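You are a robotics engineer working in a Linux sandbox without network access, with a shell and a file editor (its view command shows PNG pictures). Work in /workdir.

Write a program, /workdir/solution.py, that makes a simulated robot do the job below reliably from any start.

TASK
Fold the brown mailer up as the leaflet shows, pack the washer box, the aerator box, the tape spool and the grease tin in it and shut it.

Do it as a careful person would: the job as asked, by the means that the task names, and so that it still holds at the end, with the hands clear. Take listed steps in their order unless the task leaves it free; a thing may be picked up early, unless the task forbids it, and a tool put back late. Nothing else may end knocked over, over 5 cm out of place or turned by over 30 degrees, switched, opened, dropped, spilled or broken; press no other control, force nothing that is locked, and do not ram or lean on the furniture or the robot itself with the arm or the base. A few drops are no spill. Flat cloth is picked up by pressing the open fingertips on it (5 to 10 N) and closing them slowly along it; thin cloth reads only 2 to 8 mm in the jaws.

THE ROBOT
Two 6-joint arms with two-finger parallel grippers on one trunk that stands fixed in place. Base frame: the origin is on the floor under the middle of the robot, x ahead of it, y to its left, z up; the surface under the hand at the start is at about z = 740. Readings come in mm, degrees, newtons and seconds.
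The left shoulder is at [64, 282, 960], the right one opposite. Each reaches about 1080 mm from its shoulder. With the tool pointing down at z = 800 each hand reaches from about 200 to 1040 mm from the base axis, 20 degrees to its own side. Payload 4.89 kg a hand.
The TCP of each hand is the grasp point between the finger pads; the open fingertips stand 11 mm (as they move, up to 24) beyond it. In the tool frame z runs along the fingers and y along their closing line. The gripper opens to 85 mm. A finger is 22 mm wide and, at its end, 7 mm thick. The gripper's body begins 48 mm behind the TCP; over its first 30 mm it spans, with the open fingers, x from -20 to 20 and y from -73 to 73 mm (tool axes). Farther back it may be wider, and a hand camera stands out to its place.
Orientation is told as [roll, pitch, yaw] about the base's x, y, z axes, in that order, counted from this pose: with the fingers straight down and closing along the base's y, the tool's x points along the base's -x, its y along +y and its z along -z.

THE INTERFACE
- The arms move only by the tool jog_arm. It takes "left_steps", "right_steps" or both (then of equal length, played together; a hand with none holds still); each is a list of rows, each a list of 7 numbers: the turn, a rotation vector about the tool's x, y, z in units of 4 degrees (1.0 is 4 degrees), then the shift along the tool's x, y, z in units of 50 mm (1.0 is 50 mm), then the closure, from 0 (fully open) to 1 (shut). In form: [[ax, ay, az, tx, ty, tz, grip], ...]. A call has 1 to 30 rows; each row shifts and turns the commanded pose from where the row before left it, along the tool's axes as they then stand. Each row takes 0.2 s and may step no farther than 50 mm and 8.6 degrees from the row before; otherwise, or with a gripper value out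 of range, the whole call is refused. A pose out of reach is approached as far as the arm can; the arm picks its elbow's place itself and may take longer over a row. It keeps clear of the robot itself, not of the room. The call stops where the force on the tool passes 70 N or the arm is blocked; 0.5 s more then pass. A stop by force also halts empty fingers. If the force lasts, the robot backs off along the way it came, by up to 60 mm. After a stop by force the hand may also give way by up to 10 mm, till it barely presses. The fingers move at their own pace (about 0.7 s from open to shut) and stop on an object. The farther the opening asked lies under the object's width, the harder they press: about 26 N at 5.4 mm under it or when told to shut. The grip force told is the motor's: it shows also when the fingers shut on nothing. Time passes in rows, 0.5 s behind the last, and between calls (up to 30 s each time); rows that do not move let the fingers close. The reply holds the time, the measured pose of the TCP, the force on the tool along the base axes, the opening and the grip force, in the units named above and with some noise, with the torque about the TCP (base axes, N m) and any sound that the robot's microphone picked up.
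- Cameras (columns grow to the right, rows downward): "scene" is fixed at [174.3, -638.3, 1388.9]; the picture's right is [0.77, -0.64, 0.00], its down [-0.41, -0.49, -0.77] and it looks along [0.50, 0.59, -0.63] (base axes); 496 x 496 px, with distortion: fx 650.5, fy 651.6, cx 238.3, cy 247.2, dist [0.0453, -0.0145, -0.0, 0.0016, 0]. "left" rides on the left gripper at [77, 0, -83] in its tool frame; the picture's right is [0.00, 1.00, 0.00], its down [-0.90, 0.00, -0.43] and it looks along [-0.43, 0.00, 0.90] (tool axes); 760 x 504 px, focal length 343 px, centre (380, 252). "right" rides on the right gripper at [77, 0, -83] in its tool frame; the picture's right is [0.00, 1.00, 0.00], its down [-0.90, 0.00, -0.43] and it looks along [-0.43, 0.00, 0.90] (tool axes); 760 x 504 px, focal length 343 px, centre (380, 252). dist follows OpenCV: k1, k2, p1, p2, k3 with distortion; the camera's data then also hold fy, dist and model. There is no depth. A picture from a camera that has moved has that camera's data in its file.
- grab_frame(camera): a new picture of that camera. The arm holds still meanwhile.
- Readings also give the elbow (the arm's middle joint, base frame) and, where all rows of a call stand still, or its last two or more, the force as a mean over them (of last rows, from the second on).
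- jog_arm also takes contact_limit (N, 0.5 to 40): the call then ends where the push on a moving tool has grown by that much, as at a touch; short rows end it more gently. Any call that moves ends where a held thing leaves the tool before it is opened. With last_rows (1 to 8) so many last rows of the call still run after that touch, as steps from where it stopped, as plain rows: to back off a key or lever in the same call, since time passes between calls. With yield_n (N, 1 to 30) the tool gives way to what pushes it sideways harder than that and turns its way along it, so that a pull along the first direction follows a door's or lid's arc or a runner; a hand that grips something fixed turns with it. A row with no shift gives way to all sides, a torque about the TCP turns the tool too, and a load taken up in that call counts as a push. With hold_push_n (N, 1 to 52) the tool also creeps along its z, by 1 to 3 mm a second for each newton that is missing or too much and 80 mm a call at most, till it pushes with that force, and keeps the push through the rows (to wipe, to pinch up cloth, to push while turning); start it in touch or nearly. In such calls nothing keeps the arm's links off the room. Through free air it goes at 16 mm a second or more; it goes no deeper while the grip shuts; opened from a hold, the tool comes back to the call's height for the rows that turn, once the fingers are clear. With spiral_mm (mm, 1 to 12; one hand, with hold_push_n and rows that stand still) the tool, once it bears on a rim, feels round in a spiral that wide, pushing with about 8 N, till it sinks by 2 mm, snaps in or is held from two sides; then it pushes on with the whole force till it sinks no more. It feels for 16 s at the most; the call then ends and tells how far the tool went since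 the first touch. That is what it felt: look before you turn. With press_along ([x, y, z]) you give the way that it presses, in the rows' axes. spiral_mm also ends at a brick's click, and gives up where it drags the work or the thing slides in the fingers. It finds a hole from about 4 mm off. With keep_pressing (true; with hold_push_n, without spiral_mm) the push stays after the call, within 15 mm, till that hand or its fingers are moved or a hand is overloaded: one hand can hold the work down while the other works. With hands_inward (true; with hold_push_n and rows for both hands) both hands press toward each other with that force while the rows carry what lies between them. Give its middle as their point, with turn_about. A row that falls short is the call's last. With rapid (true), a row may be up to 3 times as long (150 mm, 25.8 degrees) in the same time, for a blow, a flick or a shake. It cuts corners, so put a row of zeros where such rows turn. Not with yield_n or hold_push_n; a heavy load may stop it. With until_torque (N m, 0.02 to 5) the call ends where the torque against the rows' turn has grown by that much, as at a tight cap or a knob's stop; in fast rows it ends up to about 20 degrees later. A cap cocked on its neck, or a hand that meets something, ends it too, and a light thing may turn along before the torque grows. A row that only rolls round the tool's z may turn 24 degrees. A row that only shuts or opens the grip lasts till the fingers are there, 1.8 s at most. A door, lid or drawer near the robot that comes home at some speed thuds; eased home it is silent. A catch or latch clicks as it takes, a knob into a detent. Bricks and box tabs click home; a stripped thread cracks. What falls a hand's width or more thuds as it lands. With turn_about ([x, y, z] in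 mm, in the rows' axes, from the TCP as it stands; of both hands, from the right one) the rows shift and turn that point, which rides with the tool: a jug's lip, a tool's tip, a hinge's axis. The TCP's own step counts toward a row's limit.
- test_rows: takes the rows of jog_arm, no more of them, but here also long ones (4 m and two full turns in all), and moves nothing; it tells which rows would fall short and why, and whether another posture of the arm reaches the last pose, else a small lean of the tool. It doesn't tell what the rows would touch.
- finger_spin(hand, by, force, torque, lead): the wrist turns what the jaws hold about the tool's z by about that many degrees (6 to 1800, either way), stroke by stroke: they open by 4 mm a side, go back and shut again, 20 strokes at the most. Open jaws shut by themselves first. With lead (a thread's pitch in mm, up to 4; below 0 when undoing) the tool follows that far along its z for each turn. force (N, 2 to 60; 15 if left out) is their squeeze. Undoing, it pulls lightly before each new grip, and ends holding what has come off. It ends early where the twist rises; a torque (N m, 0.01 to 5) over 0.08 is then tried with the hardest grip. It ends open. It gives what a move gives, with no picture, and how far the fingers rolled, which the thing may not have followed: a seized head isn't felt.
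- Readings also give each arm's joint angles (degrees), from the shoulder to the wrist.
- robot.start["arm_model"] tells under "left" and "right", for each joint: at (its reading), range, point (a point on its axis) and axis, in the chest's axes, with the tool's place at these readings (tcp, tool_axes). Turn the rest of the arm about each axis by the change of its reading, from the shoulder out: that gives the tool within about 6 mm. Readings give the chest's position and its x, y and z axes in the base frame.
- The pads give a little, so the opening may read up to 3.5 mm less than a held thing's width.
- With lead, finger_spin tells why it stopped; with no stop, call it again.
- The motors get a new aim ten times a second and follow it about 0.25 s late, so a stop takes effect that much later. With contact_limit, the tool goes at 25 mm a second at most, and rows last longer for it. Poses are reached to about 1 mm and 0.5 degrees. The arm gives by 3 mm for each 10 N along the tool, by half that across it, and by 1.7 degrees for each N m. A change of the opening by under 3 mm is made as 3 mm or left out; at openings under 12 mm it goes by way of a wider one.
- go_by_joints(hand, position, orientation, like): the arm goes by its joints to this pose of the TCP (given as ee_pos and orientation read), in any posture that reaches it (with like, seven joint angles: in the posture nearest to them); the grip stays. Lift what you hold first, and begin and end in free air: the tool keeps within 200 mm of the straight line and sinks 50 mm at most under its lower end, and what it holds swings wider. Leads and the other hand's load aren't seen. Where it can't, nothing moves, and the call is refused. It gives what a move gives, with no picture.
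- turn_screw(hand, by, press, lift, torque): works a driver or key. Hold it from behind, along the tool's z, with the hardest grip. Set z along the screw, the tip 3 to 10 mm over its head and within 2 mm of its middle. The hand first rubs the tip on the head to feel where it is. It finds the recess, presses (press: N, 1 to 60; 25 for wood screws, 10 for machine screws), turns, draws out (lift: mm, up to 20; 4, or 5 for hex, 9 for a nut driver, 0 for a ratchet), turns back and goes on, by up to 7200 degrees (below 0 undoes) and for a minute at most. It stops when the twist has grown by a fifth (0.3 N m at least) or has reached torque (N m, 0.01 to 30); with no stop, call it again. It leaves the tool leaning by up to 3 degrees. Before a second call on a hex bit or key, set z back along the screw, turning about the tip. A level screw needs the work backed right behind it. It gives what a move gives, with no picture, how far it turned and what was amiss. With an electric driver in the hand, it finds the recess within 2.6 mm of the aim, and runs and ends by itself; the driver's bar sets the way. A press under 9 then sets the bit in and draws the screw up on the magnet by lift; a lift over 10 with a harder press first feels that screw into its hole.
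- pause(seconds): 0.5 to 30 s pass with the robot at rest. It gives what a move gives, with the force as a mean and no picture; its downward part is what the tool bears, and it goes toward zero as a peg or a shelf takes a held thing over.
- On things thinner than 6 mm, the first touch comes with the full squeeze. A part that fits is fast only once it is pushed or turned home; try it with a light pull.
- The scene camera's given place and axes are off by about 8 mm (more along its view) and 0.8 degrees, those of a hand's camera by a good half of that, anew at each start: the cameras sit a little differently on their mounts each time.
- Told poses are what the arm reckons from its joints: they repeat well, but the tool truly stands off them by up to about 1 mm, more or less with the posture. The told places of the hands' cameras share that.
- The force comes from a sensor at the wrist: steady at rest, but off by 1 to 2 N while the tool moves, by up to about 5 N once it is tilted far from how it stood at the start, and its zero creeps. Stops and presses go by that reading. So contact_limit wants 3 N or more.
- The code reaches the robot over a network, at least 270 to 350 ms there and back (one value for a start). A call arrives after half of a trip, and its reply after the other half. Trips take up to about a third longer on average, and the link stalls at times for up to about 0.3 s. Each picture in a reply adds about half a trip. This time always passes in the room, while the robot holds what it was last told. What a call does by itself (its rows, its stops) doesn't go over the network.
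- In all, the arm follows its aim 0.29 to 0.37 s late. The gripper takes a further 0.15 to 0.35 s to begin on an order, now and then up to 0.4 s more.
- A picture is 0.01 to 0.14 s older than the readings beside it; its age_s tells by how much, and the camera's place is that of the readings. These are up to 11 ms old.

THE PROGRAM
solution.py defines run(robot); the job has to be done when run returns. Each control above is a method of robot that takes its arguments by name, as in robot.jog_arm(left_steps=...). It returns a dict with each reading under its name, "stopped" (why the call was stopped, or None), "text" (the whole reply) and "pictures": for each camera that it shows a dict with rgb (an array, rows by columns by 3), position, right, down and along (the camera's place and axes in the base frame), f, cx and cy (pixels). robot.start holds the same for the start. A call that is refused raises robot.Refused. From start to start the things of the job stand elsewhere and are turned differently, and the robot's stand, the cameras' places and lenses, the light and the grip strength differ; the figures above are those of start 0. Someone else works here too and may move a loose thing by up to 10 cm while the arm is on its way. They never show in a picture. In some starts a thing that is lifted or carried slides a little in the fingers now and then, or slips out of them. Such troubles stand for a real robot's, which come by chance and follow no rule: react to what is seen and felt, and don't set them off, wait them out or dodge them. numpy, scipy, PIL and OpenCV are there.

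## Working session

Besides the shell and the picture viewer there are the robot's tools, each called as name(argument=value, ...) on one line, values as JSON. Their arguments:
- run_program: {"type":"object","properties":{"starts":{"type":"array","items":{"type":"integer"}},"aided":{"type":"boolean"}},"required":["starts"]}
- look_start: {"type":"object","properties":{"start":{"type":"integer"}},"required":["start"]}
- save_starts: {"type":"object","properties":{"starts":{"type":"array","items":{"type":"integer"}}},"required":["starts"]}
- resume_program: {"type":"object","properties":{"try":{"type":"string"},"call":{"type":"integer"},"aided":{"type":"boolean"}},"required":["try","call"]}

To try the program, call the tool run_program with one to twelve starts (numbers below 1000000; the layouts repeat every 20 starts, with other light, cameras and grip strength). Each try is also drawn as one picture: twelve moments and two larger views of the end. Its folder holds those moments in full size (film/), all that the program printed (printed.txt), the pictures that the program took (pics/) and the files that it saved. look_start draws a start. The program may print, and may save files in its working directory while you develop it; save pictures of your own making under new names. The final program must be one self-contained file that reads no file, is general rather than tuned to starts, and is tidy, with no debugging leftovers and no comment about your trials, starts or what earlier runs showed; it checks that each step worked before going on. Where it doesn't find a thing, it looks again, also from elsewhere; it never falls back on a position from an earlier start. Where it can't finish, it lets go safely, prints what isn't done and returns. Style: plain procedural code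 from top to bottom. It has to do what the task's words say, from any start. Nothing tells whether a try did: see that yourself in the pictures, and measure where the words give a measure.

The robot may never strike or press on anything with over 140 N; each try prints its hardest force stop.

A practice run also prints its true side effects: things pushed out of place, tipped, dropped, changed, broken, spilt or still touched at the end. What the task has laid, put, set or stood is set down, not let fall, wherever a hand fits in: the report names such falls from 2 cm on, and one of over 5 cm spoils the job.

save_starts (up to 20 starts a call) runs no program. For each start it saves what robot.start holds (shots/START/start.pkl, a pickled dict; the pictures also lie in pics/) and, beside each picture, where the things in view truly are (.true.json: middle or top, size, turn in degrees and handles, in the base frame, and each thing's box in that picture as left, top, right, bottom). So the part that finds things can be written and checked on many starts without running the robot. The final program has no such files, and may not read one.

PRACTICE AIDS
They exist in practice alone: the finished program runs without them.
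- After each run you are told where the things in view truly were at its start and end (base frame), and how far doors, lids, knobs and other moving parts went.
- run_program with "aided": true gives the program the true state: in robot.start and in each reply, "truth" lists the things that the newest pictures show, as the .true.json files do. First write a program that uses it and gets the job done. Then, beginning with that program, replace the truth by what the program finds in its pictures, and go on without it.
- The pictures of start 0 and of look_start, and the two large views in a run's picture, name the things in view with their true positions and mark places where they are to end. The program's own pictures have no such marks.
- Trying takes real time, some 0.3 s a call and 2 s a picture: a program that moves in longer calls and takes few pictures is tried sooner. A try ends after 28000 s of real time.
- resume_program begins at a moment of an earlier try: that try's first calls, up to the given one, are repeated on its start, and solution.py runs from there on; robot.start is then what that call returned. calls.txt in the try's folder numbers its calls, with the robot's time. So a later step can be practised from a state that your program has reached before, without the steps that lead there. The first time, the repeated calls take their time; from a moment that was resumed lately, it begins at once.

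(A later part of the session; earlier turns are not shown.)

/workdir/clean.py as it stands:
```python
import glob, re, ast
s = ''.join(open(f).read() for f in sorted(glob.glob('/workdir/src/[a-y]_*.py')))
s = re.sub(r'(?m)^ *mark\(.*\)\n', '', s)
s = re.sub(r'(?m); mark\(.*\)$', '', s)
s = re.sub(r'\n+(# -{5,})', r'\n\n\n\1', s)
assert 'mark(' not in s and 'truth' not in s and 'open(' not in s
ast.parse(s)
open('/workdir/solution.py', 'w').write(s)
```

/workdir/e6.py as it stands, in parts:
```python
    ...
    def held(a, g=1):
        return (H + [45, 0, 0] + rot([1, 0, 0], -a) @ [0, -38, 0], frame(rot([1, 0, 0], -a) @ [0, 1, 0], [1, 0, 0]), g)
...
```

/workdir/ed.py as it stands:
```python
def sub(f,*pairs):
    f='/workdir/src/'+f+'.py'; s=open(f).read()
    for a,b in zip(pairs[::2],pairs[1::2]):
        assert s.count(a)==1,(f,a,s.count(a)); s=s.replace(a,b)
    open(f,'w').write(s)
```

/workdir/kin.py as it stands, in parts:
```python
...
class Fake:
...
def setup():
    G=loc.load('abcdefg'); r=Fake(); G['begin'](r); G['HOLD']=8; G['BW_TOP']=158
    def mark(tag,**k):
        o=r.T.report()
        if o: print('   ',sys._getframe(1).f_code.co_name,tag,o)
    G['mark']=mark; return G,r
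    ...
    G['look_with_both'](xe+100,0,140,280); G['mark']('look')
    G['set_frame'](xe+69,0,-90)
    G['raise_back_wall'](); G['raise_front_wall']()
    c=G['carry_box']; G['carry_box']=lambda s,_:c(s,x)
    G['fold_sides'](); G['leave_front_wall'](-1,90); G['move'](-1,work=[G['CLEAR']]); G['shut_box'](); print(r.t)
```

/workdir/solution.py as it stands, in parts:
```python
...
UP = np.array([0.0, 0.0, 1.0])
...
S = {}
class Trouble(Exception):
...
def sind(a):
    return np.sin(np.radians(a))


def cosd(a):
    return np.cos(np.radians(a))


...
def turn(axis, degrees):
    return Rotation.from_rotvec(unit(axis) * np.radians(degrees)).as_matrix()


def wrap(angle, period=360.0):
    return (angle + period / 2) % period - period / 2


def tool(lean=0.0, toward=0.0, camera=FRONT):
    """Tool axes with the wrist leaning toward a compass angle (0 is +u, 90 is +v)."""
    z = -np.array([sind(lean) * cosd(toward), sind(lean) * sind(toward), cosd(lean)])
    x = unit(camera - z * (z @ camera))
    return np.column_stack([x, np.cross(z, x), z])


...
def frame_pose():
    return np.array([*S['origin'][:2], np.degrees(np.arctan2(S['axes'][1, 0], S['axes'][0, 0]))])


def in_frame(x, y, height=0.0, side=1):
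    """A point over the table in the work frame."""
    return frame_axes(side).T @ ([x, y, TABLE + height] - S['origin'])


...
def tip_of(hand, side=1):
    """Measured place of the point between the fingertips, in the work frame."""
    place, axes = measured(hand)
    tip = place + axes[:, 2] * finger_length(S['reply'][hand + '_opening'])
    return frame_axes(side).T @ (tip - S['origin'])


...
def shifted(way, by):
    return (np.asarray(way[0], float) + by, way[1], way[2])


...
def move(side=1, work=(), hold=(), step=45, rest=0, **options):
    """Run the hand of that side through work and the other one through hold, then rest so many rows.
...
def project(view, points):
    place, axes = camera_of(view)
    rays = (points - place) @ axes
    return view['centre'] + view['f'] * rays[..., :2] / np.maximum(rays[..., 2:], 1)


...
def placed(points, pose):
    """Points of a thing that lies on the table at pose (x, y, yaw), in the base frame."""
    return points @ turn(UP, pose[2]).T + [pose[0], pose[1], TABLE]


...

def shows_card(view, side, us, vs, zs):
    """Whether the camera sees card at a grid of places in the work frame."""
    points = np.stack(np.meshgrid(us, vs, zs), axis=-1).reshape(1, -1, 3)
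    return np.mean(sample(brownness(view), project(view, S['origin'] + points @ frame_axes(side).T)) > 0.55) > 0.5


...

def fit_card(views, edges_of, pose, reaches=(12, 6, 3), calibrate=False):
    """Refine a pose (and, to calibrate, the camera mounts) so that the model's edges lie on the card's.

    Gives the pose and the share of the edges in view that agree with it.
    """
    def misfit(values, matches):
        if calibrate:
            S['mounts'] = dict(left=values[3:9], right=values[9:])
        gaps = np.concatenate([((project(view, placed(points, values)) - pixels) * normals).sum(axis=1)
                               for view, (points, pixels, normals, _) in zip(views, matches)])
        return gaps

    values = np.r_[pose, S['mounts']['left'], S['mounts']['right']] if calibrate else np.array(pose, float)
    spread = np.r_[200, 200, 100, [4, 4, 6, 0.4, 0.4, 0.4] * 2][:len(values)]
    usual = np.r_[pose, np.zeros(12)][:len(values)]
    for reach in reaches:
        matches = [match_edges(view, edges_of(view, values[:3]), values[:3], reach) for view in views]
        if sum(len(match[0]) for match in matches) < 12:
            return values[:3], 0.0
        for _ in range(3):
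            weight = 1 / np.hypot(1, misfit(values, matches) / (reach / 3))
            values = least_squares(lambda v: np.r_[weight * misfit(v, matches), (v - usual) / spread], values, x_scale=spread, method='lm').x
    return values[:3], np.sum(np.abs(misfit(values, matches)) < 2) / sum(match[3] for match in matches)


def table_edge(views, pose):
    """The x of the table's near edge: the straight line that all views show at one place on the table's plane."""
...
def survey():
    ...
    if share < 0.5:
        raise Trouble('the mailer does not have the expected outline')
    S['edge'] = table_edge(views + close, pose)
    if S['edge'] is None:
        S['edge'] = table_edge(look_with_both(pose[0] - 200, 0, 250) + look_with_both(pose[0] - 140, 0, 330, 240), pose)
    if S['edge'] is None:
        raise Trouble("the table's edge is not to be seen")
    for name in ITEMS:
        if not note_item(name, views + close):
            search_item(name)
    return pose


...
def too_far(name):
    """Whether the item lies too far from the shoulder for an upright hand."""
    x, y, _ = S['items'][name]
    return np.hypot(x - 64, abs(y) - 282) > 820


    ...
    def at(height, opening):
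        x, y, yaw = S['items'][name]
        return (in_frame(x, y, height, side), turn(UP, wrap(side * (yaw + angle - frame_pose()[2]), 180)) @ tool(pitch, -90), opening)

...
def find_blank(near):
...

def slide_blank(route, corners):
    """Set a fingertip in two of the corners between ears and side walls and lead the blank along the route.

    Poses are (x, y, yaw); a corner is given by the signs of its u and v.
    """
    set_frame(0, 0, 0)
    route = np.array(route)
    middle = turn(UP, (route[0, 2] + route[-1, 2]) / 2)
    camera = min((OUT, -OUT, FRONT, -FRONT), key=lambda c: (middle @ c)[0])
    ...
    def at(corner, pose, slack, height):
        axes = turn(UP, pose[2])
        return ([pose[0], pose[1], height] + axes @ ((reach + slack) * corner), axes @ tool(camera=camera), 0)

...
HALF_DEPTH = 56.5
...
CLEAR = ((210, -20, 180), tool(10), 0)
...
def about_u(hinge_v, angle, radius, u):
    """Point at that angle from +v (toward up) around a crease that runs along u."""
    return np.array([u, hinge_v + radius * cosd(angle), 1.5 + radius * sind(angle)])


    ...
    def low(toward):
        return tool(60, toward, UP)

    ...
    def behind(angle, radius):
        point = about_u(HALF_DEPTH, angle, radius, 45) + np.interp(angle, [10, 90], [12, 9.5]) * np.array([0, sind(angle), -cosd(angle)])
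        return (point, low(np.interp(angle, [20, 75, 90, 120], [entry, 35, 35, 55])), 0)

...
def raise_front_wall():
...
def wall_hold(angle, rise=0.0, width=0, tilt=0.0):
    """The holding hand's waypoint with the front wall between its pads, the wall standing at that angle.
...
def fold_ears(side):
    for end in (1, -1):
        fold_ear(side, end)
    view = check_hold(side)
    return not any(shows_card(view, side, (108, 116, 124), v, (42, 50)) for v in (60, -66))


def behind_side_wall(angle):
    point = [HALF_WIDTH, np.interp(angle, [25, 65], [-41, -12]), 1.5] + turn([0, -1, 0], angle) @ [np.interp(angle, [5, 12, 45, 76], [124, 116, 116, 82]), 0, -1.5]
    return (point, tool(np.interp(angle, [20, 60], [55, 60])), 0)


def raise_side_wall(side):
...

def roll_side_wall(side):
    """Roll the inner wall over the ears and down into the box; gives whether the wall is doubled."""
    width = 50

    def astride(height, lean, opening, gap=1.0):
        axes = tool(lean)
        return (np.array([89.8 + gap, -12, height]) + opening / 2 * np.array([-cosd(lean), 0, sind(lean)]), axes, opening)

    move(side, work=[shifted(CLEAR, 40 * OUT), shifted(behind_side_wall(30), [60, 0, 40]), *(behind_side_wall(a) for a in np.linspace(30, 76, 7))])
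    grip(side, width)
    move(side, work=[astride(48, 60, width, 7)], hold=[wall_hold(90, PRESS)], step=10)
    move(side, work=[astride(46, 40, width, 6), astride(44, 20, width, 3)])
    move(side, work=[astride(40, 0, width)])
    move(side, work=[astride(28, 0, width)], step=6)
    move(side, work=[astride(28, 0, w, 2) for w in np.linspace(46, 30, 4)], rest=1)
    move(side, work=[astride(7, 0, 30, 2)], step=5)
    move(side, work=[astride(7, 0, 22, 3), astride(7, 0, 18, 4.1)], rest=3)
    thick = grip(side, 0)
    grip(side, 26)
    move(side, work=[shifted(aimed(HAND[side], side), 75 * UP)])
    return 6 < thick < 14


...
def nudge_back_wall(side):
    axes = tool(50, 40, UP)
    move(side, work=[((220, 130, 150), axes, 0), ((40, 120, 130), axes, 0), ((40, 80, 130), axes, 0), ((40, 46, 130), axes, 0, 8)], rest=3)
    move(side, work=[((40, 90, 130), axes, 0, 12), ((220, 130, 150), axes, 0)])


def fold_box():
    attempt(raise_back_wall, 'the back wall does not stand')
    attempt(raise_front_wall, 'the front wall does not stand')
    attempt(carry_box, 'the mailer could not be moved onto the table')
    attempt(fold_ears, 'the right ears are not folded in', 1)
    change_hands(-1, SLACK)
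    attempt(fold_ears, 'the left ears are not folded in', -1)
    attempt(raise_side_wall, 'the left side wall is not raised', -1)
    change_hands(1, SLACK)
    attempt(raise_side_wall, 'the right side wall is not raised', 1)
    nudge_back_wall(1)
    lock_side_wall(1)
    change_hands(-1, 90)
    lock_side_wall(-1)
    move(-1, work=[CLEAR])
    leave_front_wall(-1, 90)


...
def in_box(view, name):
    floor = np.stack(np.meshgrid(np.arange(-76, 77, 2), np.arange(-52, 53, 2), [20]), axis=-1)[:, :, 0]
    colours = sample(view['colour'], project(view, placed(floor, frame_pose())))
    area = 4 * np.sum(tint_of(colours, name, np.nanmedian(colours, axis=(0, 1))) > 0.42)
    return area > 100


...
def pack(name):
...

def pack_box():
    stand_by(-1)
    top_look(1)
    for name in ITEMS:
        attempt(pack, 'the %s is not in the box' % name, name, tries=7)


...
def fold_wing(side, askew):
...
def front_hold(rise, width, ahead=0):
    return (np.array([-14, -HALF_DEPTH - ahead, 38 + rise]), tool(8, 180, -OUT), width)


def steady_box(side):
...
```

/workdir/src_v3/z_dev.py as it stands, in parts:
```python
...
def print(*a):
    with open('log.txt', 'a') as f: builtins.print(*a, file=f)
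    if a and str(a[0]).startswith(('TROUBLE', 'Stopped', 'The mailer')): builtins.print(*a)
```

```bash
cd /workdir && cat > same.py <<'E'
from kin import *
import hashlib, warnings; warnings.simplefilter('ignore')
G,r=setup(); S=G['S']; S['edge']=430; G['mark']=lambda *a,**k:None; rec=[]; j=r.jog_arm; r.T.step=lambda c:None
def jog(**k): rec.append(repr({a:np.round(b,5).tolist() if isinstance(b,list) else b for a,b in k.items()}).replace('-0.0','0.0')); return j(**k)
r.jog_arm=jog
G['look']=lambda h:None; G['refit']=lambda *a:True; G['shows_card']=lambda *a:a[-1]==64; G['in_box']=lambda *a:True; G['note_item']=lambda *a:True
G['holding']=lambda *a:True; ro=G['roll_side_wall']; G['roll_side_wall']=lambda s:ro(s)*0+1
S['items']={n:np.array(p,float) for n,p in zip(G['ITEMS'],((600,410,70),(600,-410,100),(700,410,0),(700,-410,0)))}
G['fit_card']=lambda v,e,p,*a:(p,1); G['slide_blank']([(600,30,-30),G['lane'](-60),G['lane'](-90)],((1,1),(-1,-1)))
G["set_frame"](497.5,0,-90); G['fold_box'](); G['pack_box'](); G['shut_box']()
print(len(rec),hashlib.md5('\n'.join(rec).encode()).hexdigest())
E
python3 same.py; python3 - <<'E'
from ed import sub
sub('a_motion','from itertools import product\n','''"""Fold the brown mailer, pack the four items and shut it.

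The hand cameras find the flat blank, the table's edge and the items. Two fingertips slide the blank square to the
edge; then one hand holds the card while the other bends each flap past its place, so that it springs back to it.

Most paths are lists of waypoints (fingertip point, tool axes, opening) in a work frame that lies on the mailer's
floor: u runs to the right, v toward the lid, z up. Lengths are in mm, angles in degrees. Side 1 is the right hand
and side -1 the left one, for which the frame is mirrored.
"""
from itertools import product
''',
"""                rows.append([*map(float, swing), *map(float, axes.T @ (to_place - place) / 50), float(np.clip(1 - width / 85, 0, 1))])
""","""                rows.append(np.r_[swing, axes.T @ (to_place - place) / 50, np.clip(1 - width / 85, 0, 1)].tolist())
""",'''    """Lay the work frame (u to the right, v toward the lid, z up) on the table."""''','''    """Lay the work frame on the table."""''',
'''def begin(robot):
''','''def begin(robot):
    """Take the start's readings as the commanded poses."""
''')
sub('b_vision',"""        gaps = np.concatenate([((project(view, placed(points, values)) - pixels) * normals).sum(axis=1)
                               for view, (points, pixels, normals, _) in zip(views, matches)])
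        return gaps
""","""        return np.concatenate([((project(view, placed(points, values)) - pixels) * normals).sum(axis=1)
                               for view, (points, pixels, normals, _) in zip(views, matches)])
""","""(v - usual) / spread], values, x_scale=spread, method='lm').x""","""(v - usual) / spread],
                                   values, x_scale=spread, method='lm').x""",
'''def view_from(hand, picture):
''','''def view_from(hand, picture):
    """A picture as log brightness and as colour against the table's grey, with its camera."""
''','''def table_edge(''','''def table_edge(''')
sub('c_place',"""        found.append((room - abs(wrap(yaw + angle + 90, 180)) / (8 if too_far(name) else 50) - 3 * (size < length), angle, size, room))
""","""        twist = abs(wrap(yaw + angle + 90, 180)) / (8 if too_far(name) else 50)
        found.append((room - twist - 3 * (size < length), angle, size, room))
""","""        return (in_frame(x, y, height, side), turn(UP, wrap(side * (yaw + angle - frame_pose()[2]), 180)) @ tool(pitch, -90), opening)
""","""        axes = turn(UP, wrap(side * (yaw + angle - frame_pose()[2]), 180)) @ tool(pitch, -90)
        return (in_frame(x, y, height, side), axes, opening)
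""","""        right, left = ([at(c, route[0], 7, 8), at(c, route[0], 7, 3), (*at(c, route[0], 7, -2), 1.7), (*at(c, route[0], 0.3, -2), 4)]
                       for c in corners)
""","""        right, left = ([at(c, route[0], 7, 8), at(c, route[0], 7, 3), (*at(c, route[0], 7, -2), 1.7),
                        (*at(c, route[0], 0.3, -2), 4)] for c in corners)
""","""            now = np.argmin([np.linalg.norm(a[0] - tip_of('right')) + np.linalg.norm(b[0] - tip_of('left')) for a, b in zip(right, left)])
""","""            now = np.argmin([np.linalg.norm(a[0] - tip_of('right')) + np.linalg.norm(b[0] - tip_of('left'))
                             for a, b in zip(right, left)])
""",'''def find_blank(near):
''','''def find_blank(near):
    """The pose of the flat blank, looked for around a rough one."""
''')
sub('d_fold',"""        point = about_u(HALF_DEPTH, angle, radius, 45) + np.interp(angle, [10, 90], [12, 9.5]) * np.array([0, sind(angle), -cosd(angle)])
        return (point, low(np.interp(angle, [20, 75, 90, 120], [entry, 35, 35, 55])), 0)

    move(work=[behind(a, np.interp(a, [95, 140], [197, 52])) for a in (*np.linspace(12, 130, 20), *np.linspace(134, 155, 7))], rest=2); mark('over')
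""","""        clearance = np.interp(angle, [10, 90], [12, 9.5]) * np.array([0, sind(angle), -cosd(angle)])
        return (about_u(HALF_DEPTH, angle, radius, 45) + clearance, low(np.interp(angle, [20, 75, 90, 120], [entry, 35, 35, 55])), 0)

    angles = (*np.linspace(12, 130, 20), *np.linspace(134, 155, 7))
    move(work=[behind(a, np.interp(a, [95, 140], [197, 52])) for a in angles], rest=2); mark('over')
""","""    move(work=[*(behind(a, 52)[:1] + (low(55), 0) for a in (145, 130, 115, 100, 85)), ((110, 120, 90), low(40), 0), ((220, 110, 150), low(25), 0), shifted(CLEAR, [20, 20, 10])])""",
"""    move(work=[*((behind(a, 52)[0], low(55), 0) for a in (145, 130, 115, 100, 85)),
               ((110, 120, 90), low(40), 0), ((220, 110, 150), low(25), 0), shifted(CLEAR, [20, 20, 10])])""",
"""    move(work=[((200, 60, 180), tool(10), 0), shifted(start, [40, 40, 130]), shifted(start, [0, 10, 70]), shifted(start, 25 * UP), start],
""","""    move(work=[((200, 60, 180), tool(10), 0), *(shifted(start, by) for by in ([40, 40, 130], [0, 10, 70], 25 * UP)), start],
""","""    point = [HALF_WIDTH, np.interp(angle, [25, 65], [-41, -12]), 1.5] + turn([0, -1, 0], angle) @ [np.interp(angle, [5, 12, 45, 76], [124, 116, 116, 82]), 0, -1.5]
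    return (point, tool(np.interp(angle, [20, 60], [55, 60])), 0)
""",'''    """Waypoint with the fingertips on the outer face of the side wall, which stands at that angle."""
    hinge = [HALF_WIDTH, np.interp(angle, [25, 65], [-41, -12]), 1.5]
    radius = np.interp(angle, [5, 12, 45, 76], [124, 116, 116, 82])
    return (hinge + turn([0, -1, 0], angle) @ [radius, 0, -1.5], tool(np.interp(angle, [20, 60], [55, 60])), 0)
''',"""shifted(start, [45, 0, 2])], hold=[wall_hold(SLACK + a / 4""","""shifted(start, [45, 0, 2])],
         hold=[wall_hold(SLACK + a / 4""",
"""[60, 0, 40]), *(behind_side_wall(a) for a in np.linspace(30, 76, 7))])""","""[60, 0, 40]),
                     *(behind_side_wall(a) for a in np.linspace(30, 76, 7))])""",
"""((40, 80, 130), axes, 0), ((40, 46, 130), axes, 0, 8)], rest=3)""","""((40, 80, 130), axes, 0),
                     ((40, 46, 130), axes, 0, 8)], rest=3)""",
'''def raise_back_wall():
    upright, stand = tool(20, 180), tool(45, 180)

''','''def raise_back_wall():
    """Seesaw the blank on the table's edge, reach under the lid and bend the back wall up; gives whether it stands."""
    upright, stand = tool(20, 180), tool(45, 180)
''','''def raise_front_wall():
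''','''def raise_front_wall():
    """Lift the jutting front wall from below and bend it over; gives whether the left hand could then take it."""
''','''    """end is -1 for the front ear, 1 for the back ear."""

''','''    """Bend an ear into the box: the front one for end -1, the back one for end 1."""
''','''def raise_side_wall(side):
''','''def raise_side_wall(side):
    """Tip the box back to reach under the side wall and bend that up; gives whether it has left the table."""
''','''def nudge_back_wall(side):
''','''def nudge_back_wall(side):
    """Push the lid forward a little, so that the back wall stands upright with its ears inside."""
''','''HALF_DEPTH = 56.5
HALF_WIDTH = 88.3
SLACK = 79.0
PRESS = -4.5
SET_TIME = 8.0
''','''HALF_DEPTH = 56.5  # from the middle of the floor to the front and back creases
HALF_WIDTH = 88.3  # and to the side creases
SLACK = 79.0  # angle at which the front wall is held while the side walls are open
PRESS = -4.5  # how far the holding hand bears down
SET_TIME = 8.0  # seconds for which a crease is held bent
''','''def fold_ears(side):
''','''def fold_ears(side):
    """Fold both ears of one side; gives whether neither still sticks out."""
''')
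sub('e_pack','''def in_box(view, name):
''','''def in_box(view, name):
    """Whether the view shows the item's colour on the floor of the box."""
''','''def pack(name):
''','''def pack(name):
    """Move one item into the box, first turning it or fetching it nearer if need be; gives whether it is in."""
''')
sub('f_shut',"""front_hold(60, 30, 20), front_hold(36, 30), front_hold(0, 30), front_hold(0, 16)])""","""front_hold(60, 30, 20),
                     front_hold(36, 30), front_hold(0, 30), front_hold(0, 16)])""",
'''def crease_tuck(side):
''','''def crease_tuck(side):
    """Pinch the tuck flap from the side and bend it forward; gives whether it was between the pads."""
''','''def fold_wing(side, askew):
''','''def fold_wing(side, askew):
    """Bend a wing of the lid forward; gives whether it no longer sticks out sideways."""
''','''def front_hold(rise, width, ahead=0):
''','''def front_hold(rise, width, ahead=0):
    """The holding hand's waypoint astride the front wall of the finished tray."""
''','''def steady_box(side):
''','''def steady_box(side):
    """Take the front wall with the holding hand and bear down on it; gives whether it is held."""
''')
E
python3 same.py; python3 clean.py; awk 'length>132{print NR": "length}' solution.py; sed -n '/^def raise_back_wall/,/^def raise_front_wall/p;/^def pack(/,$p' solution.py
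```

```text
209 54d373ccf610cb143333484b42cc008c
209 54d373ccf610cb143333484b42cc008c
806: 133
def raise_back_wall():
    """Seesaw the blank on the table's edge, reach under the lid and bend the back wall up; gives whether it stands."""
    upright, stand = tool(20, 180), tool(45, 180)
    entry = np.interp(S['origin'][0], [550, 600], [22, 14])

    def low(toward):
        return tool(60, toward, UP)

    move(work=[((120, 262, 120), low(entry), 0), ((120, 262, 12), low(entry), 0)],
         hold=[((-60, -117, 90), upright, 0), ((-60, -117, 12), upright, 0), ((-60, -117, -5), upright, 0, 4)])
    move(work=[((45, 252, 12), low(entry), 0, 25), ((45, 252, 20), low(entry), 0)])
    move(hold=[((-60, -117, 15), upright, 0, 6), ((-120, -8, 45), stand, 0), *pressing(-120, -8, stand)])

    def behind(angle, radius):
        clearance = np.interp(angle, [10, 90], [12, 9.5]) * np.array([0, sind(angle), -cosd(angle)])
        return (about_u(HALF_DEPTH, angle, radius, 45) + clearance, low(np.interp(angle, [20, 75, 90, 120], [entry, 35, 35, 55])), 0)

    angles = (*np.linspace(12, 130, 20), *np.linspace(134, 155, 7))
    move(work=[behind(a, np.interp(a, [95, 140], [197, 52])) for a in angles], rest=2)
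    wait(SET_TIME)
    move(work=[*((behind(a, 52)[0], low(55), 0) for a in (145, 130, 115, 100, 85)),
               ((110, 120, 90), low(40), 0), ((220, 110, 150), low(25), 0), shifted(CLEAR, [20, 20, 10])])
    view = look_at(1, SIDE_VIEW)
    if refit(view, side_edges) and not shows_card(view, 1, (112, 120, 128), (92, 100), 0):
        return True
    place_blank(find_blank(frame_pose()))
    return False


def raise_front_wall():
def pack(name):
    """Move one item into the box, first turning it or fetching it nearer if need be; gives whether it is in."""
    length, width, _ = ITEMS[name]['size']
    x, _, yaw = S['items'][name]
    askew = abs(wrap(yaw + 90, 180)) if length > width else 0
    if too_far(name) or x < 440 or askew > 50 or best_grasp(name, True)[2] < 6:
        set_aside(name)
    pitch = 20 if ITEMS[name]['place'][1] > 0 else 0
    held = pick_up(name, pitch, lengthwise=True)
    if not held:
        return False
    lay_in_box(held[0], name, pitch)
    if not in_box(top_look(held[0]), name):
        search_item(name)
        if np.any(np.abs(in_frame(*S['items'][name][:2])[:2]) > [HALF_WIDTH, HALF_DEPTH]):
            return False
    del S['items'][name]
    return True


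def pack_box():
    stand_by(-1)
    top_look(1)
    for name in ITEMS:
        attempt(pack, 'the %s is not in the box' % name, name, tries=7)


# ---------------------------------------------------------------- shutting

LID_HINGE = np.array([0.0, HALF_DEPTH, 64.5])
LID_LENGTH = 109.5


def on_lid(u, lid, tuck, along, out=0.0):
    """Point so far beyond the tuck crease (below 0: on the lid) and so far outside the card's middle."""
    crease = LID_HINGE + turn(OUT, lid) @ [u, 0, LID_LENGTH]
    return crease + turn(OUT, lid + tuck * (along > 0)) @ [0, out, along]


def crease_tuck(side):
    """Pinch the tuck flap from the side and bend it forward; gives whether it was between the pads."""
    def at(angle, width, back=0):
        return (on_lid(46 + back, 2, angle, 41), turn(OUT, 2 + angle) @ tool(90, 0, UP), width)

    move(side, work=[(at(0, 40, 120)[0], tool(45, 20), 40), at(0, 40, 100), at(0, 40), at(0, 16)])
    grip(side, 0)
    if not pinching(side):
        move(side, work=[at(0, 40), at(0, 40, 100)])
        return False
    move(side, work=[at(a, 0) for a in np.linspace(0, 114, 15)], rest=3)
    move(side, work=[at(a, 0) for a in np.linspace(110, 70, 6)])
    grip(side, 24)
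    move(side, work=[at(70, 24, 90)])
    return True


def fold_wing(side, askew):
    """Bend a wing of the lid forward; gives whether it no longer sticks out sideways."""
    def at(angle):
        axes = tool(66, np.interp(angle, [0, 150], [22 - askew, -32]), UP)
        along, behind = np.array([cosd(angle), -sind(angle), 0]), np.array([sind(angle), cosd(angle), 0])
        corner = 9 * abs(behind @ axes[:, 0]) + 7 * abs(behind @ axes[:, 1])
        return ([77, HALF_DEPTH + np.interp(angle, [0, 60, 170], [-9, -9, 7]), 121] + 43 * along + (1.5 + corner) * behind, axes, 0)

    start = shifted(at(0), [0, 30, 0])
    move(side, work=[shifted(start, [60, 0, 30]), start])
    move(side, work=[at(a) for a in np.linspace(0, 164, 18)], rest=2)
    wait(SET_TIME / 2)
    move(side, work=[at(a) for a in (145, 120, 95, 75)] + [shifted(at(75), [70, 0, 20]), (CLEAR[0], tool(30), 0)])
    view = look_at(side, SIDE_VIEW)
    move(side, work=[(CLEAR[0], tool(30), 0)])
    return not shows_card(view, side, (108, 116, 124), 60, (115, 128, 140))


def rim_hold(rise):
    """The holding hand's waypoint with its level fingers on top of the side wall."""
    return (np.array([-83.5, -5, 66 + 11 + rise]), tool(90, 180, UP), 0)


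def astride_lid(lid, tuck):
    """Waypoint with one fingertip on the face of the lid and the other on the face of the tuck flap."""
    a, b = on_lid(0, lid, tuck, -np.interp(tuck, [70, 119], [16, 36]), 1.5), on_lid(0, lid, tuck, 34, 1.5)
    across = unit(a - b)
    return ((a + b) / 2, np.column_stack([OUT, -across, np.cross(OUT, -across)]), np.linalg.norm(a - b))


def finger_on_lid(lid, lean, width):
    """Waypoint with the rear fingertip on the lid, the wrist leaning forward by lean."""
    axes = turn(OUT, lean) @ tool(camera=OUT)
    return (on_lid(0, lid, 0, -36, 1.5) + axes[:, 1] * width / 2, axes, width)


def tuck_lid():
    """While the left hand holds the box down, swing the lid over with its flap bent under, behind the front wall."""
    move(hold=[shifted(rim_hold(45), -70 * OUT), rim_hold(12), (*rim_hold(-6), 4)])
    start = astride_lid(0, 70)
    travel(1, shifted(start, -20 * start[1][:, 2]), 235)
    move(work=[start], step=5)
    move(work=[astride_lid(a, np.interp(a, [0, 45], [70, 119])) for a in np.linspace(0, 69, 28)], rest=1)
    move(work=[finger_on_lid(70, lean, width) for lean, width in zip(np.linspace(30, 5, 6), np.linspace(44, 66, 6))], rest=1)
    move(hold=[rim_hold(4), shifted(rim_hold(15), -50 * OUT)])


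def close_lid():
    """Tuck the lid in and press it home till its crease has set; gives whether it then lies flat, seen from the side."""
    tuck_lid()
    move(work=[finger_on_lid(a, 0, 66) for a in np.linspace(73, 95, 7)], rest=1)
    wait(SET_TIME)
    move(work=[(*shifted(finger_on_lid(90, 0, 66), 15 * UP), 4), shifted(finger_on_lid(90, 0, 66), 100 * UP)])
    stand_by(1)
    view = look('left')
    if shows_card(view, 1, 40, (-40, -20, 30), 64) and not shows_card(view, 1, 78, (-46, -40, -34), 79):
        return True
    locate(1, ((170, -120, 150), tool(), 85), foot_edges)
    return False


def front_hold(rise, width, ahead=0):
    """The holding hand's waypoint astride the front wall of the finished tray."""
    return (np.array([-14, -HALF_DEPTH - ahead, 38 + rise]), tool(8, 180, -OUT), width)


def steady_box(side):
    """Take the front wall with the holding hand and bear down on it; gives whether it is held."""
    move(side, hold=[shifted(front_hold(70, 30, 30), -90 * OUT), front_hold(60, 30, 20),
                     front_hold(36, 30), front_hold(0, 30), front_hold(0, 16)])
    grip(-side, 0)
    if pinching(-side):
        move(side, hold=[front_hold(PRESS, 0)])
        return True
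    unsteady_box(side)
    top_look(side)
    return False


def unsteady_box(side):
    move(side, hold=[front_hold(0, 0)])
    grip(-side, 20)
    move(side, hold=[front_hold(36, 20), front_hold(60, 20, 25), shifted(front_hold(110, 20, 25), -190 * OUT)])


def swivel_box(side, by):
    """Turn the box about its middle with the holding hand, so that its far side swings away from the robot."""
    tip, axes, width = front_hold(0.5, 0)
    move(side, hold=[(turn(UP, a) @ tip, turn(UP, a) @ axes, width) for a in np.linspace(0, by, 8)])
    S['axes'] = S['axes'] @ turn(UP, side * by)
    move(side, hold=[front_hold(PRESS, 0)])


def shut_box():
    move(work=[CLEAR])
    attempt(steady_box, 'the box could not be steadied', 1)
    attempt(fold_wing, 'the right wing is not folded in', 1, 0)
    unsteady_box(1)
    attempt(steady_box, 'the box could not be steadied', -1)
    swivel_box(-1, 24)
    attempt(crease_tuck, 'the tuck flap is not creased', -1)
    attempt(fold_wing, 'the left wing is not folded in', -1, 18)
    unsteady_box(-1)
    attempt(close_lid, 'the lid does not stay shut')
    stand_by(-1)


# ----------------------------------------------------------------- the job

def let_go():
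    """Set down what the hands hold, open them and draw them back."""
    for side, hand in HAND.items():
        S['aim'][hand] = (*measured(hand), S['aim'][hand][2])
        if S['reply'][hand + '_finger_force'] > 5 and S['reply'][hand + '_opening'] > 15:
            here = aimed(hand, side)
            move(side, work=[shifted(here, -here[0][2] * UP)], step=6, contact_limit=6)
        grip(side, min(85, S['reply'][hand + '_opening'] + 18))
        here = aimed(hand, side)
        move(side, work=[shifted(here, -90 * here[1][:, 2])], step=20)
        stand_by(side)


def run(robot):
    begin(robot)
    to_do = ['fold the mailer', 'pack the items', 'shut the mailer']
    try:
        place_blank(survey())
        for stage in (fold_box, pack_box, shut_box):
            stage()
            to_do.pop(0)
        print('The mailer is folded, packed and shut.')
    except (Trouble, robot.Refused) as trouble:
        print('Stopped: %s. Not done: %s.' % (trouble, ', '.join(to_do)))
        let_go()
```

```bash
cd /workdir && python3 - <<'E'
from ed import sub
sub('d_fold',"""        return (about_u(HALF_DEPTH, angle, radius, 45) + clearance, low(np.interp(angle, [20, 75, 90, 120], [entry, 35, 35, 55])), 0)
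""","""        axes = low(np.interp(angle, [20, 75, 90, 120], [entry, 35, 35, 55]))
        return (about_u(HALF_DEPTH, angle, radius, 45) + clearance, axes, 0)
""")
E
python3 same.py; python3 clean.py; cp solution.py clean_v1.py; cp -r src src_v4
```

```text
209 54d373ccf610cb143333484b42cc008c
```

run_program(starts=[100,101,102,103,104,105,106,107,112,113,117,119])

```text
start 100: the program ran to its end; ended at 825 s after 332 calls; force stops 0; side effects: none; picture: runs/044_start100/film.png
truly, at the start (base frame, mm): brown mailer middle [657.0, 6.0, 741.0], turned -167.0 degrees; washer box middle [642.0, 329.0, 749.0], turned 54.0 degrees; brown mailer inside top [658.0, 2.0, 743.0], turned -167.0 degrees; aerator box middle [528.0, -268.0, 749.0], turned 67.0 degrees; tape spool middle [737.0, 389.0, 748.0], turned -20.0 degrees; grease tin middle [540.0, -180.0, 748.0], turned -142.0 degrees; brown mailer tuck flap middle [713.0, -245.0, 741.0], turned to -0.0 degrees (shut 90.0, open 0.0); brown mailer lid middle [695.0, -165.0, 741.0], turned to -0.0 degrees (shut 90.0, open 0.0); brown mailer right lid wing middle [597.0, -187.0, 741.0], turned to 0.0 degrees (shut 90.0, open 0.0); brown mailer left lid wing middle [793.0, -143.0, 741.0], turned to 0.0 degrees (shut 90.0, open 0.0); brown mailer back wall middle [676.0, -80.0, 741.0], turned to -0.0 degrees (shut 90.0, open 0.0); brown mailer right back ear middle [568.0, -103.0, 741.0], turned to 0.0 degrees (shut 90.0, open 0.0); brown mailer left back ear middle [783.0, -55.0, 741.0], turned to 0.0 degrees (shut 90.0, open 0.0); brown mailer right outer wall middle [540.0, -20.0, 741.0], turned to -0.0 degrees (shut 90.0, open 0.0); brown mailer right front ear middle [531.0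, 67.0, 741.0], turned to -0.0 degrees (shut 90.0, open 0.0); brown mailer right wall top middle [506.0, -28.0, 741.0], turned to -0.0 degrees (shut 90.0, open 0.0)
truly, at the end (base frame, mm): brown mailer right wall top middle [531.0, -80.0, 804.0], turned to 92.5 degrees (shut 90.0, open 0.0); brown mailer left wall top middle [599.0, 76.0, 805.0], turned to 89.7 degrees (shut 90.0, open 0.0); brown mailer right outer wall middle [529.0, -83.0, 773.0], turned to 89.6 degrees (shut 90.0, open 0.0); brown mailer right inner wall middle [532.0, -77.0, 773.0], turned to 86.8 degrees (shut 90.0, open 0.0); brown mailer right lid wing middle [536.0, -71.0, 779.0], turned to 95.5 degrees (shut 90.0, open 0.0); brown mailer left outer wall middle [600.0, 79.0, 773.0], turned to 89.6 degrees (shut 90.0, open 0.0); brown mailer left inner wall middle [597.0, 72.0, 774.0], turned to 89.7 degrees (shut 90.0, open 0.0); brown mailer left lid wing middle [596.0, 67.0, 779.0], turned to 93.2 degrees (shut 90.0, open 0.0)
truly, parts that move: brown mailer tuck flap turns from 90 (shut) to 0 (open) degrees: -0 at the start, -0 to 116.3 on the way, 88.3 at the end; brown mailer lid turns from 90 (shut) to 0 (open) degrees: -0 at the start, -3.1 to 91.3 on the way, 91.3 at the end; brown mailer right lid wing turns from 90 (shut) to 0 (open) degrees: 0 at the start, 0 to 163.6 on the way, 95.5 at the end; brown mailer left lid wing turns from 90 (shut) to 0 (open) degrees: 0 at the start, -0.2 to 160.1 on the way, 93.2 at the end; brown mailer back wall turns from 90 (shut) to 0 (open) degrees: -0 at the start, -0 to 147.1 on the way, 91.1 at the end; brown mailer right back ear turns from 90 (shut) to 0 (open) degrees: 0 at the start, -25.9 to 148.9 on the way, 89.5 at the end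; brown mailer left back ear turns from 90 (shut) to 0 (open) degrees: 0 at the start, -25.9 to 144.6 on the way, 89.5 at the end; brown mailer right outer wall turns from 90 (shut) to 0 (open) degrees: -0 at the start, -0 to 90.4 on the way, 89.6 at the end
The mailer is folded, packed and shut.

start 101: the program ran to its end; ended at 838 s after 336 calls; force stops 0; side effects: none; picture: runs/044_start101/film.png
truly, at the start (base frame, mm): brown mailer middle [659.0, -92.0, 741.0], turned -46.0 degrees; washer box middle [672.0, 330.0, 749.0], turned 125.0 degrees; brown mailer inside top [662.0, -89.0, 743.0], turned -46.0 degrees; aerator box middle [563.0, -309.0, 749.0], turned -151.0 degrees; tape spool middle [826.0, 315.0, 748.0], turned -116.0 degrees; grease tin middle [735.0, -338.0, 748.0], turned 155.0 degrees; brown mailer right front ear middle [672.0, -231.0, 741.0], turned to -0.0 degrees (shut 90.0, open 0.0); brown mailer front wall middle [596.0, -152.0, 741.0], turned to 0.0 degrees (shut 90.0, open 0.0); brown mailer left lid wing middle [717.0, 101.0, 741.0], turned to 0.0 degrees (shut 90.0, open 0.0); brown mailer left back ear middle [646.0, 48.0, 741.0], turned to 0.0 degrees (shut 90.0, open 0.0); brown mailer left front ear middle [521.0, -72.0, 741.0], turned to -0.0 degrees (shut 90.0, open 0.0); brown mailer right outer wall middle [742.0, -179.0, 741.0], turned to -0.0 degrees (shut 90.0, open 0.0); brown mailer left inner wall middle [529.0, 45.0, 741.0], turned to 0.0 degrees (shut 90.0, open 0.0); brown mailer right wall top middle [766.0, -204.0, 741.0], turned to 0.0 degrees (shut 90.0, open 0.0); brown mailer left wall top middle [553.0, 21.0, 741.0], turned to 0.0 degrees (shut 90.0, open 0.0); brown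 mailer lid middle [786.0, 28.0, 741.0], turned to -0.0 degrees (shut 90.0, open 0.0)
truly, at the end (base frame, mm): brown mailer right wall top middle [530.0, -77.0, 804.0], turned to 92.3 degrees (shut 90.0, open 0.0); brown mailer left wall top middle [599.0, 78.0, 804.0], turned to 93.2 degrees (shut 90.0, open 0.0); brown mailer right outer wall middle [528.0, -80.0, 773.0], turned to 89.6 degrees (shut 90.0, open 0.0); brown mailer right inner wall middle [531.0, -74.0, 773.0], turned to 87.0 degrees (shut 90.0, open 0.0); brown mailer right lid wing middle [534.0, -69.0, 779.0], turned to 93.6 degrees (shut 90.0, open 0.0); brown mailer left outer wall middle [601.0, 81.0, 773.0], turned to 89.6 degrees (shut 90.0, open 0.0); brown mailer left inner wall middle [598.0, 75.0, 773.0], turned to 86.1 degrees (shut 90.0, open 0.0); brown mailer left lid wing middle [596.0, 69.0, 779.0], turned to 94.0 degrees (shut 90.0, open 0.0)
truly, parts that move: brown mailer right front ear turns from 90 (shut) to 0 (open) degrees: -0 at the start, -0 to 145.5 on the way, 89.5 at the end; brown mailer front wall turns from 90 (shut) to 0 (open) degrees: 0 at the start, -3.5 to 133 on the way, 89.2 at the end; brown mailer left lid wing turns from 90 (shut) to 0 (open) degrees: 0 at the start, -0.2 to 161 on the way, 94 at the end; brown mailer left back ear turns from 90 (shut) to 0 (open) degrees: 0 at the start, -24.9 to 146.1 on the way, 89.5 at the end; brown mailer left front ear turns from 90 (shut) to 0 (open) degrees: -0 at the start, -0 to 151.6 on the way, 89.5 at the end; brown mailer right outer wall turns from 90 (shut) to 0 (open) degrees: -0 at the start, -0 to 90.4 on the way, 89.6 at the end; brown mailer left inner wall turns from 90 (shut) to 0 (open)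 degrees: 0 at the start, 0 to 108.7 on the way, 86.1 at the end; brown mailer right wall top turns from 90 (shut) to 0 (open) degrees: 0 at the start, 0 to 99.5 on the way, 92.3 at the end
The mailer is folded, packed and shut.

start 102: the program ran to its end; ended at 854 s after 332 calls; force stops 0; side effects: none; picture: runs/044_start102/film.png
truly, at the start (base frame, mm): brown mailer middle [721.0, 132.0, 741.0], turned -14.0 degrees; washer box middle [584.0, 259.0, 749.0], turned 75.0 degrees; brown mailer inside top [722.0, 136.0, 743.0], turned -14.0 degrees; aerator box middle [617.0, -89.0, 749.0], turned -120.0 degrees; tape spool middle [929.0, 355.0, 748.0], turned 174.0 degrees; grease tin middle [664.0, -362.0, 748.0], turned -175.0 degrees; brown mailer left lid wing middle [665.0, 325.0, 741.0], turned to 0.0 degrees (shut 90.0, open 0.0); brown mailer left back ear middle [635.0, 242.0, 741.0], turned to 0.0 degrees (shut 90.0, open 0.0); brown mailer lid middle [763.0, 301.0, 741.0], turned to -0.0 degrees (shut 90.0, open 0.0); brown mailer tuck flap middle [783.0, 381.0, 741.0], turned to -0.0 degrees (shut 90.0, open 0.0); brown mailer back wall middle [742.0, 217.0, 741.0], turned to -0.0 degrees (shut 90.0, open 0.0); brown mailer left outer wall middle [604.0, 161.0, 741.0], turned to -0.0 degrees (shut 90.0, open 0.0); brown mailer left wall top middle [570.0, 169.0, 741.0], turned to -0.0 degrees (shut 90.0, open 0.0); brown mailer left inner wall middle [537.0, 177.0, 741.0], turned to -0.0 degrees (shut 90.0, open 0.0); brown mailer right lid wing middle [860.0, 277.0, 741.0], turned to 0.0 degrees (shut 90.0, open 0.0); brown mailer right back ear middle [848.0, 189.0, 741.0], turned to 0.0 degrees (shut 90.0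, open 0.0)
truly, at the end (base frame, mm): brown mailer right wall top middle [578.0, -80.0, 805.0], turned to 87.4 degrees (shut 90.0, open 0.0); brown mailer right outer wall middle [577.0, -83.0, 773.0], turned to 89.6 degrees (shut 90.0, open 0.0); brown mailer left wall top middle [645.0, 76.0, 805.0], turned to 87.8 degrees (shut 90.0, open 0.0); brown mailer right inner wall middle [580.0, -77.0, 774.0], turned to 91.9 degrees (shut 90.0, open 0.0); brown mailer right lid wing middle [583.0, -71.0, 779.0], turned to 95.8 degrees (shut 90.0, open 0.0); brown mailer left outer wall middle [647.0, 79.0, 773.0], turned to 89.6 degrees (shut 90.0, open 0.0); brown mailer left lid wing middle [642.0, 66.0, 779.0], turned to 95.0 degrees (shut 90.0, open 0.0)
truly, parts that move: brown mailer left lid wing turns from 90 (shut) to 0 (open) degrees: 0 at the start, -0.1 to 162.3 on the way, 95 at the end; brown mailer left back ear turns from 90 (shut) to 0 (open) degrees: 0 at the start, -34.6 to 144.5 on the way, 89.5 at the end; brown mailer lid turns from 90 (shut) to 0 (open) degrees: -0 at the start, -3.1 to 91.3 on the way, 91.3 at the end; brown mailer tuck flap turns from 90 (shut) to 0 (open) degrees: -0 at the start, -0.7 to 116.2 on the way, 88.3 at the end; brown mailer back wall turns from 90 (shut) to 0 (open) degrees: -0 at the start, -0.5 to 149.9 on the way, 91.1 at the end; brown mailer left outer wall turns from 90 (shut) to 0 (open) degrees: -0 at the start, -0.1 to 90.4 on the way, 89.6 at the end; brown mailer left wall top turns from 90 (shut) to 0 (open) degrees: -0 at the start, -0 to 99.5 on the way, 87.8 at the end; brown mailer left inner wall turns from 90 (shut) to 0 (open) degrees: -0 at the start, -0 to 109.9 on the way, 91.5 at the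 end
The mailer is folded, packed and shut.

start 103: the program ran to its end; ended at 803 s after 325 calls; force stops 0; side effects: none; picture: runs/044_start103/film.png
truly, at the start (base frame, mm): brown mailer middle [641.0, 78.0, 741.0], turned -102.0 degrees; washer box middle [686.0, 454.0, 749.0], turned 126.0 degrees; brown mailer inside top [645.0, 78.0, 743.0], turned -102.0 degrees; aerator box middle [596.0, -211.0, 749.0], turned -140.0 degrees; tape spool middle [823.0, 238.0, 748.0], turned -137.0 degrees; grease tin middle [699.0, -226.0, 748.0], turned -153.0 degrees; brown mailer right inner wall middle [601.0, -106.0, 741.0], turned to 0.0 degrees (shut 90.0, open 0.0); brown mailer right wall top middle [608.0, -73.0, 741.0], turned to 0.0 degrees (shut 90.0, open 0.0); brown mailer right outer wall middle [616.0, -39.0, 741.0], turned to -0.0 degrees (shut 90.0, open 0.0); brown mailer right front ear middle [533.0, -11.0, 741.0], turned to -0.0 degrees (shut 90.0, open 0.0); brown mailer right back ear middle [703.0, -48.0, 741.0], turned to 0.0 degrees (shut 90.0, open 0.0); brown mailer left inner wall middle [682.0, 263.0, 741.0], turned to 0.0 degrees (shut 90.0, open 0.0); brown mailer left wall top middle [674.0, 230.0, 741.0], turned to 0.0 degrees (shut 90.0, open 0.0); brown mailer left outer wall middle [667.0, 196.0, 741.0], turned to -0.0 degrees (shut 90.0, open 0.0); brown mailer left front ear middle [580.0, 204.0, 741.0], turned to -0.0 degrees (shut 90.0, open 0.0); brown mailer front wall middle [556.0, 97.0, 741.0], turned to 0.0 degrees (shut 90.0, open 0.0)
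truly, at the end (base frame, mm): brown mailer right wall top middle [535.0, -78.0, 804.0], turned to 93.2 degrees (shut 90.0, open 0.0); brown mailer left wall top middle [606.0, 77.0, 804.0], turned to 93.5 degrees (shut 90.0, open 0.0); brown mailer right outer wall middle [534.0, -81.0, 773.0], turned to 89.6 degrees (shut 90.0, open 0.0); brown mailer right inner wall middle [537.0, -75.0, 773.0], turned to 86.2 degrees (shut 90.0, open 0.0); brown mailer right lid wing middle [540.0, -69.0, 779.0], turned to 94.3 degrees (shut 90.0, open 0.0); brown mailer left outer wall middle [607.0, 80.0, 773.0], turned to 89.6 degrees (shut 90.0, open 0.0); brown mailer left inner wall middle [604.0, 73.0, 773.0], turned to 85.9 degrees (shut 90.0, open 0.0); brown mailer left lid wing middle [603.0, 68.0, 779.0], turned to 93.8 degrees (shut 90.0, open 0.0)
truly, parts that move: brown mailer right inner wall turns from 90 (shut) to 0 (open) degrees: 0 at the start, 0 to 108.4 on the way, 86.2 at the end; brown mailer right wall top turns from 90 (shut) to 0 (open) degrees: 0 at the start, 0 to 99.2 on the way, 93.2 at the end; brown mailer right outer wall turns from 90 (shut) to 0 (open) degrees: -0 at the start, -0 to 90.4 on the way, 89.6 at the end; brown mailer right front ear turns from 90 (shut) to 0 (open) degrees: -0 at the start, -0 to 144.9 on the way, 89.5 at the end; brown mailer right back ear turns from 90 (shut) to 0 (open) degrees: 0 at the start, -23.9 to 151.7 on the way, 89.5 at the end; brown mailer left inner wall turns from 90 (shut) to 0 (open) degrees: 0 at the start, 0 to 109.8 on the way, 85.9 at the end; brown mailer left wall top turns from 90 (shut) to 0 (open) degrees: 0 at the start, 0 to 99.5 on the way, 93.5 at the end; brown mailer left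 outer wall turns from 90 (shut) to 0 (open) degrees: -0 at the start, -0.1 to 90.4 on the way, 89.6 at the end
The mailer is folded, packed and shut.

start 104: the program ran to its end; ended at 795 s after 304 calls; force stops 0; side effects: none; picture: runs/044_start104/film.png
truly, at the start (base frame, mm): brown mailer middle [561.0, 174.0, 741.0], turned -91.0 degrees; washer box middle [641.0, 497.0, 749.0], turned -82.0 degrees; brown mailer inside top [565.0, 174.0, 743.0], turned -91.0 degrees; aerator box middle [718.0, -67.0, 749.0], turned -122.0 degrees; tape spool middle [511.0, 486.0, 748.0], turned -26.0 degrees; grease tin middle [473.0, -174.0, 748.0], turned -24.0 degrees; brown mailer left inner wall middle [565.0, 363.0, 741.0], turned to 0.0 degrees (shut 90.0, open 0.0); brown mailer right inner wall middle [557.0, -15.0, 741.0], turned to 0.0 degrees (shut 90.0, open 0.0); brown mailer right wall top middle [558.0, 20.0, 741.0], turned to 0.0 degrees (shut 90.0, open 0.0); brown mailer left wall top middle [564.0, 329.0, 741.0], turned to 0.0 degrees (shut 90.0, open 0.0); brown mailer right outer wall middle [558.0, 54.0, 741.0], turned to -0.0 degrees (shut 90.0, open 0.0); brown mailer left outer wall middle [564.0, 294.0, 741.0], turned to -0.0 degrees (shut 90.0, open 0.0); brown mailer right back ear middle [645.0, 63.0, 741.0], turned to 0.0 degrees (shut 90.0, open 0.0); brown mailer left front ear middle [477.0, 286.0, 741.0], turned to -0.0 degrees (shut 90.0, open 0.0); brown mailer right front ear middle [472.0, 66.0, 741.0], turned to -0.0 degrees (shut 90.0, open 0.0); brown mailer left back ear middle [650.0, 282.0, 741.0], turned to 0.0 degrees (shut 90.0, open 0.0)
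truly, at the end (base frame, mm): brown mailer middle [504.0, 0.0, 741.0], turned -114.0 degrees; brown mailer left wall top middle [539.0, 78.0, 804.0], turned to 92.4 degrees (shut 90.0, open 0.0); brown mailer right wall top middle [469.0, -78.0, 805.0], turned to 90.3 degrees (shut 90.0, open 0.0); brown mailer left outer wall middle [540.0, 81.0, 773.0], turned to 89.6 degrees (shut 90.0, open 0.0); brown mailer right outer wall middle [468.0, -81.0, 773.0], turned to 89.6 degrees (shut 90.0, open 0.0); brown mailer right inner wall middle [471.0, -74.0, 773.0], turned to 89.0 degrees (shut 90.0, open 0.0); brown mailer left inner wall middle [537.0, 74.0, 773.0], turned to 86.9 degrees (shut 90.0, open 0.0); brown mailer right lid wing middle [475.0, -69.0, 779.0], turned to 95.8 degrees (shut 90.0, open 0.0); brown mailer left lid wing middle [536.0, 68.0, 779.0], turned to 94.5 degrees (shut 90.0, open 0.0)
truly, parts that move: brown mailer left inner wall turns from 90 (shut) to 0 (open) degrees: 0 at the start, 0 to 109 on the way, 86.9 at the end; brown mailer right inner wall turns from 90 (shut) to 0 (open) degrees: 0 at the start, 0 to 108.1 on the way, 89 at the end; brown mailer right wall top turns from 90 (shut) to 0 (open) degrees: 0 at the start, 0 to 99.3 on the way, 90.3 at the end; brown mailer left wall top turns from 90 (shut) to 0 (open) degrees: 0 at the start, 0 to 99.6 on the way, 92.4 at the end; brown mailer right outer wall turns from 90 (shut) to 0 (open) degrees: -0 at the start, -0 to 90.4 on the way, 89.6 at the end; brown mailer left outer wall turns from 90 (shut) to 0 (open) degrees: -0 at the start, -0.1 to 90.4 on the way, 89.6 at the end; brown mailer right back ear turns from 90 (shut) to 0 (open) degrees: 0 at the start, -27.8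 to 146.4 on the way, 89.5 at the end; brown mailer left front ear turns from 90 (shut) to 0 (open) degrees: -0 at the start, -0 to 151.6 on the way, 89.5 at the end
The mailer is folded, packed and shut.

start 105: the program ran to its end; ended at 805 s after 327 calls; force stops 0; side effects: none; picture: runs/044_start105/film.png
truly, at the start (base frame, mm): brown mailer middle [505.0, 31.0, 741.0], turned -59.0 degrees; washer box middle [501.0, 369.0, 749.0], turned -126.0 degrees; brown mailer inside top [508.0, 33.0, 743.0], turned -59.0 degrees; aerator box middle [718.0, -110.0, 749.0], turned 146.0 degrees; tape spool middle [677.0, 360.0, 748.0], turned -164.0 degrees; grease tin middle [663.0, -360.0, 748.0], turned 49.0 degrees; brown mailer right front ear middle [487.0, -108.0, 741.0], turned to -0.0 degrees (shut 90.0, open 0.0); brown mailer right inner wall middle [602.0, -132.0, 741.0], turned to 0.0 degrees (shut 90.0, open 0.0); brown mailer right wall top middle [584.0, -102.0, 741.0], turned to 0.0 degrees (shut 90.0, open 0.0); brown mailer right outer wall middle [566.0, -72.0, 741.0], turned to -0.0 degrees (shut 90.0, open 0.0); brown mailer left lid wing middle [603.0, 206.0, 741.0], turned to 0.0 degrees (shut 90.0, open 0.0); brown mailer front wall middle [429.0, -15.0, 741.0], turned to 0.0 degrees (shut 90.0, open 0.0); brown mailer right back ear middle [635.0, -19.0, 741.0], turned to 0.0 degrees (shut 90.0, open 0.0); brown mailer tuck flap middle [725.0, 163.0, 741.0], turned to -0.0 degrees (shut 90.0, open 0.0); brown mailer left back ear middle [522.0, 169.0, 741.0], turned to 0.0 degrees (shut 90.0, open 0.0); brown mailer back wall middle [580.0, 76.0, 741.0], turned to -0.0 degrees (shut 90.0, open 0.0)
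truly, at the end (base frame, mm): brown mailer left wall top middle [538.0, 81.0, 804.0], turned to 93.2 degrees (shut 90.0, open 0.0); brown mailer right wall top middle [469.0, -75.0, 804.0], turned to 91.9 degrees (shut 90.0, open 0.0); brown mailer left outer wall middle [540.0, 84.0, 773.0], turned to 89.6 degrees (shut 90.0, open 0.0); brown mailer right outer wall middle [468.0, -78.0, 773.0], turned to 89.6 degrees (shut 90.0, open 0.0); brown mailer left lid wing middle [535.0, 72.0, 779.0], turned to 93.1 degrees (shut 90.0, open 0.0); brown mailer right inner wall middle [471.0, -72.0, 773.0], turned to 87.4 degrees (shut 90.0, open 0.0); brown mailer right lid wing middle [474.0, -67.0, 779.0], turned to 94.2 degrees (shut 90.0, open 0.0)
truly, parts that move: brown mailer right front ear turns from 90 (shut) to 0 (open) degrees: -0 at the start, -0 to 142.6 on the way, 89.5 at the end; brown mailer right inner wall turns from 90 (shut) to 0 (open) degrees: 0 at the start, 0 to 108.6 on the way, 87.4 at the end; brown mailer right wall top turns from 90 (shut) to 0 (open) degrees: 0 at the start, 0 to 99.5 on the way, 91.9 at the end; brown mailer right outer wall turns from 90 (shut) to 0 (open) degrees: -0 at the start, -0 to 90.4 on the way, 89.6 at the end; brown mailer left lid wing turns from 90 (shut) to 0 (open) degrees: 0 at the start, 0 to 160.1 on the way, 93.1 at the end; brown mailer front wall turns from 90 (shut) to 0 (open) degrees: 0 at the start, -3.4 to 130.6 on the way, 89.3 at the end; brown mailer right back ear turns from 90 (shut) to 0 (open) degrees: 0 at the start, -28.6 to 148.5 on the way, 89.5 at the end; brown mailer tuck flap turns from 90 (shut) to 0 (open) degrees: -0 at the start, -1.1 to 116.9 on the way, 88.2 at the end
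The mailer is folded, packed and shut.

start 106: the program ran to its end; ended at 850 s after 344 calls; force stops 0; side effects: none; picture: runs/044_start106/film.png
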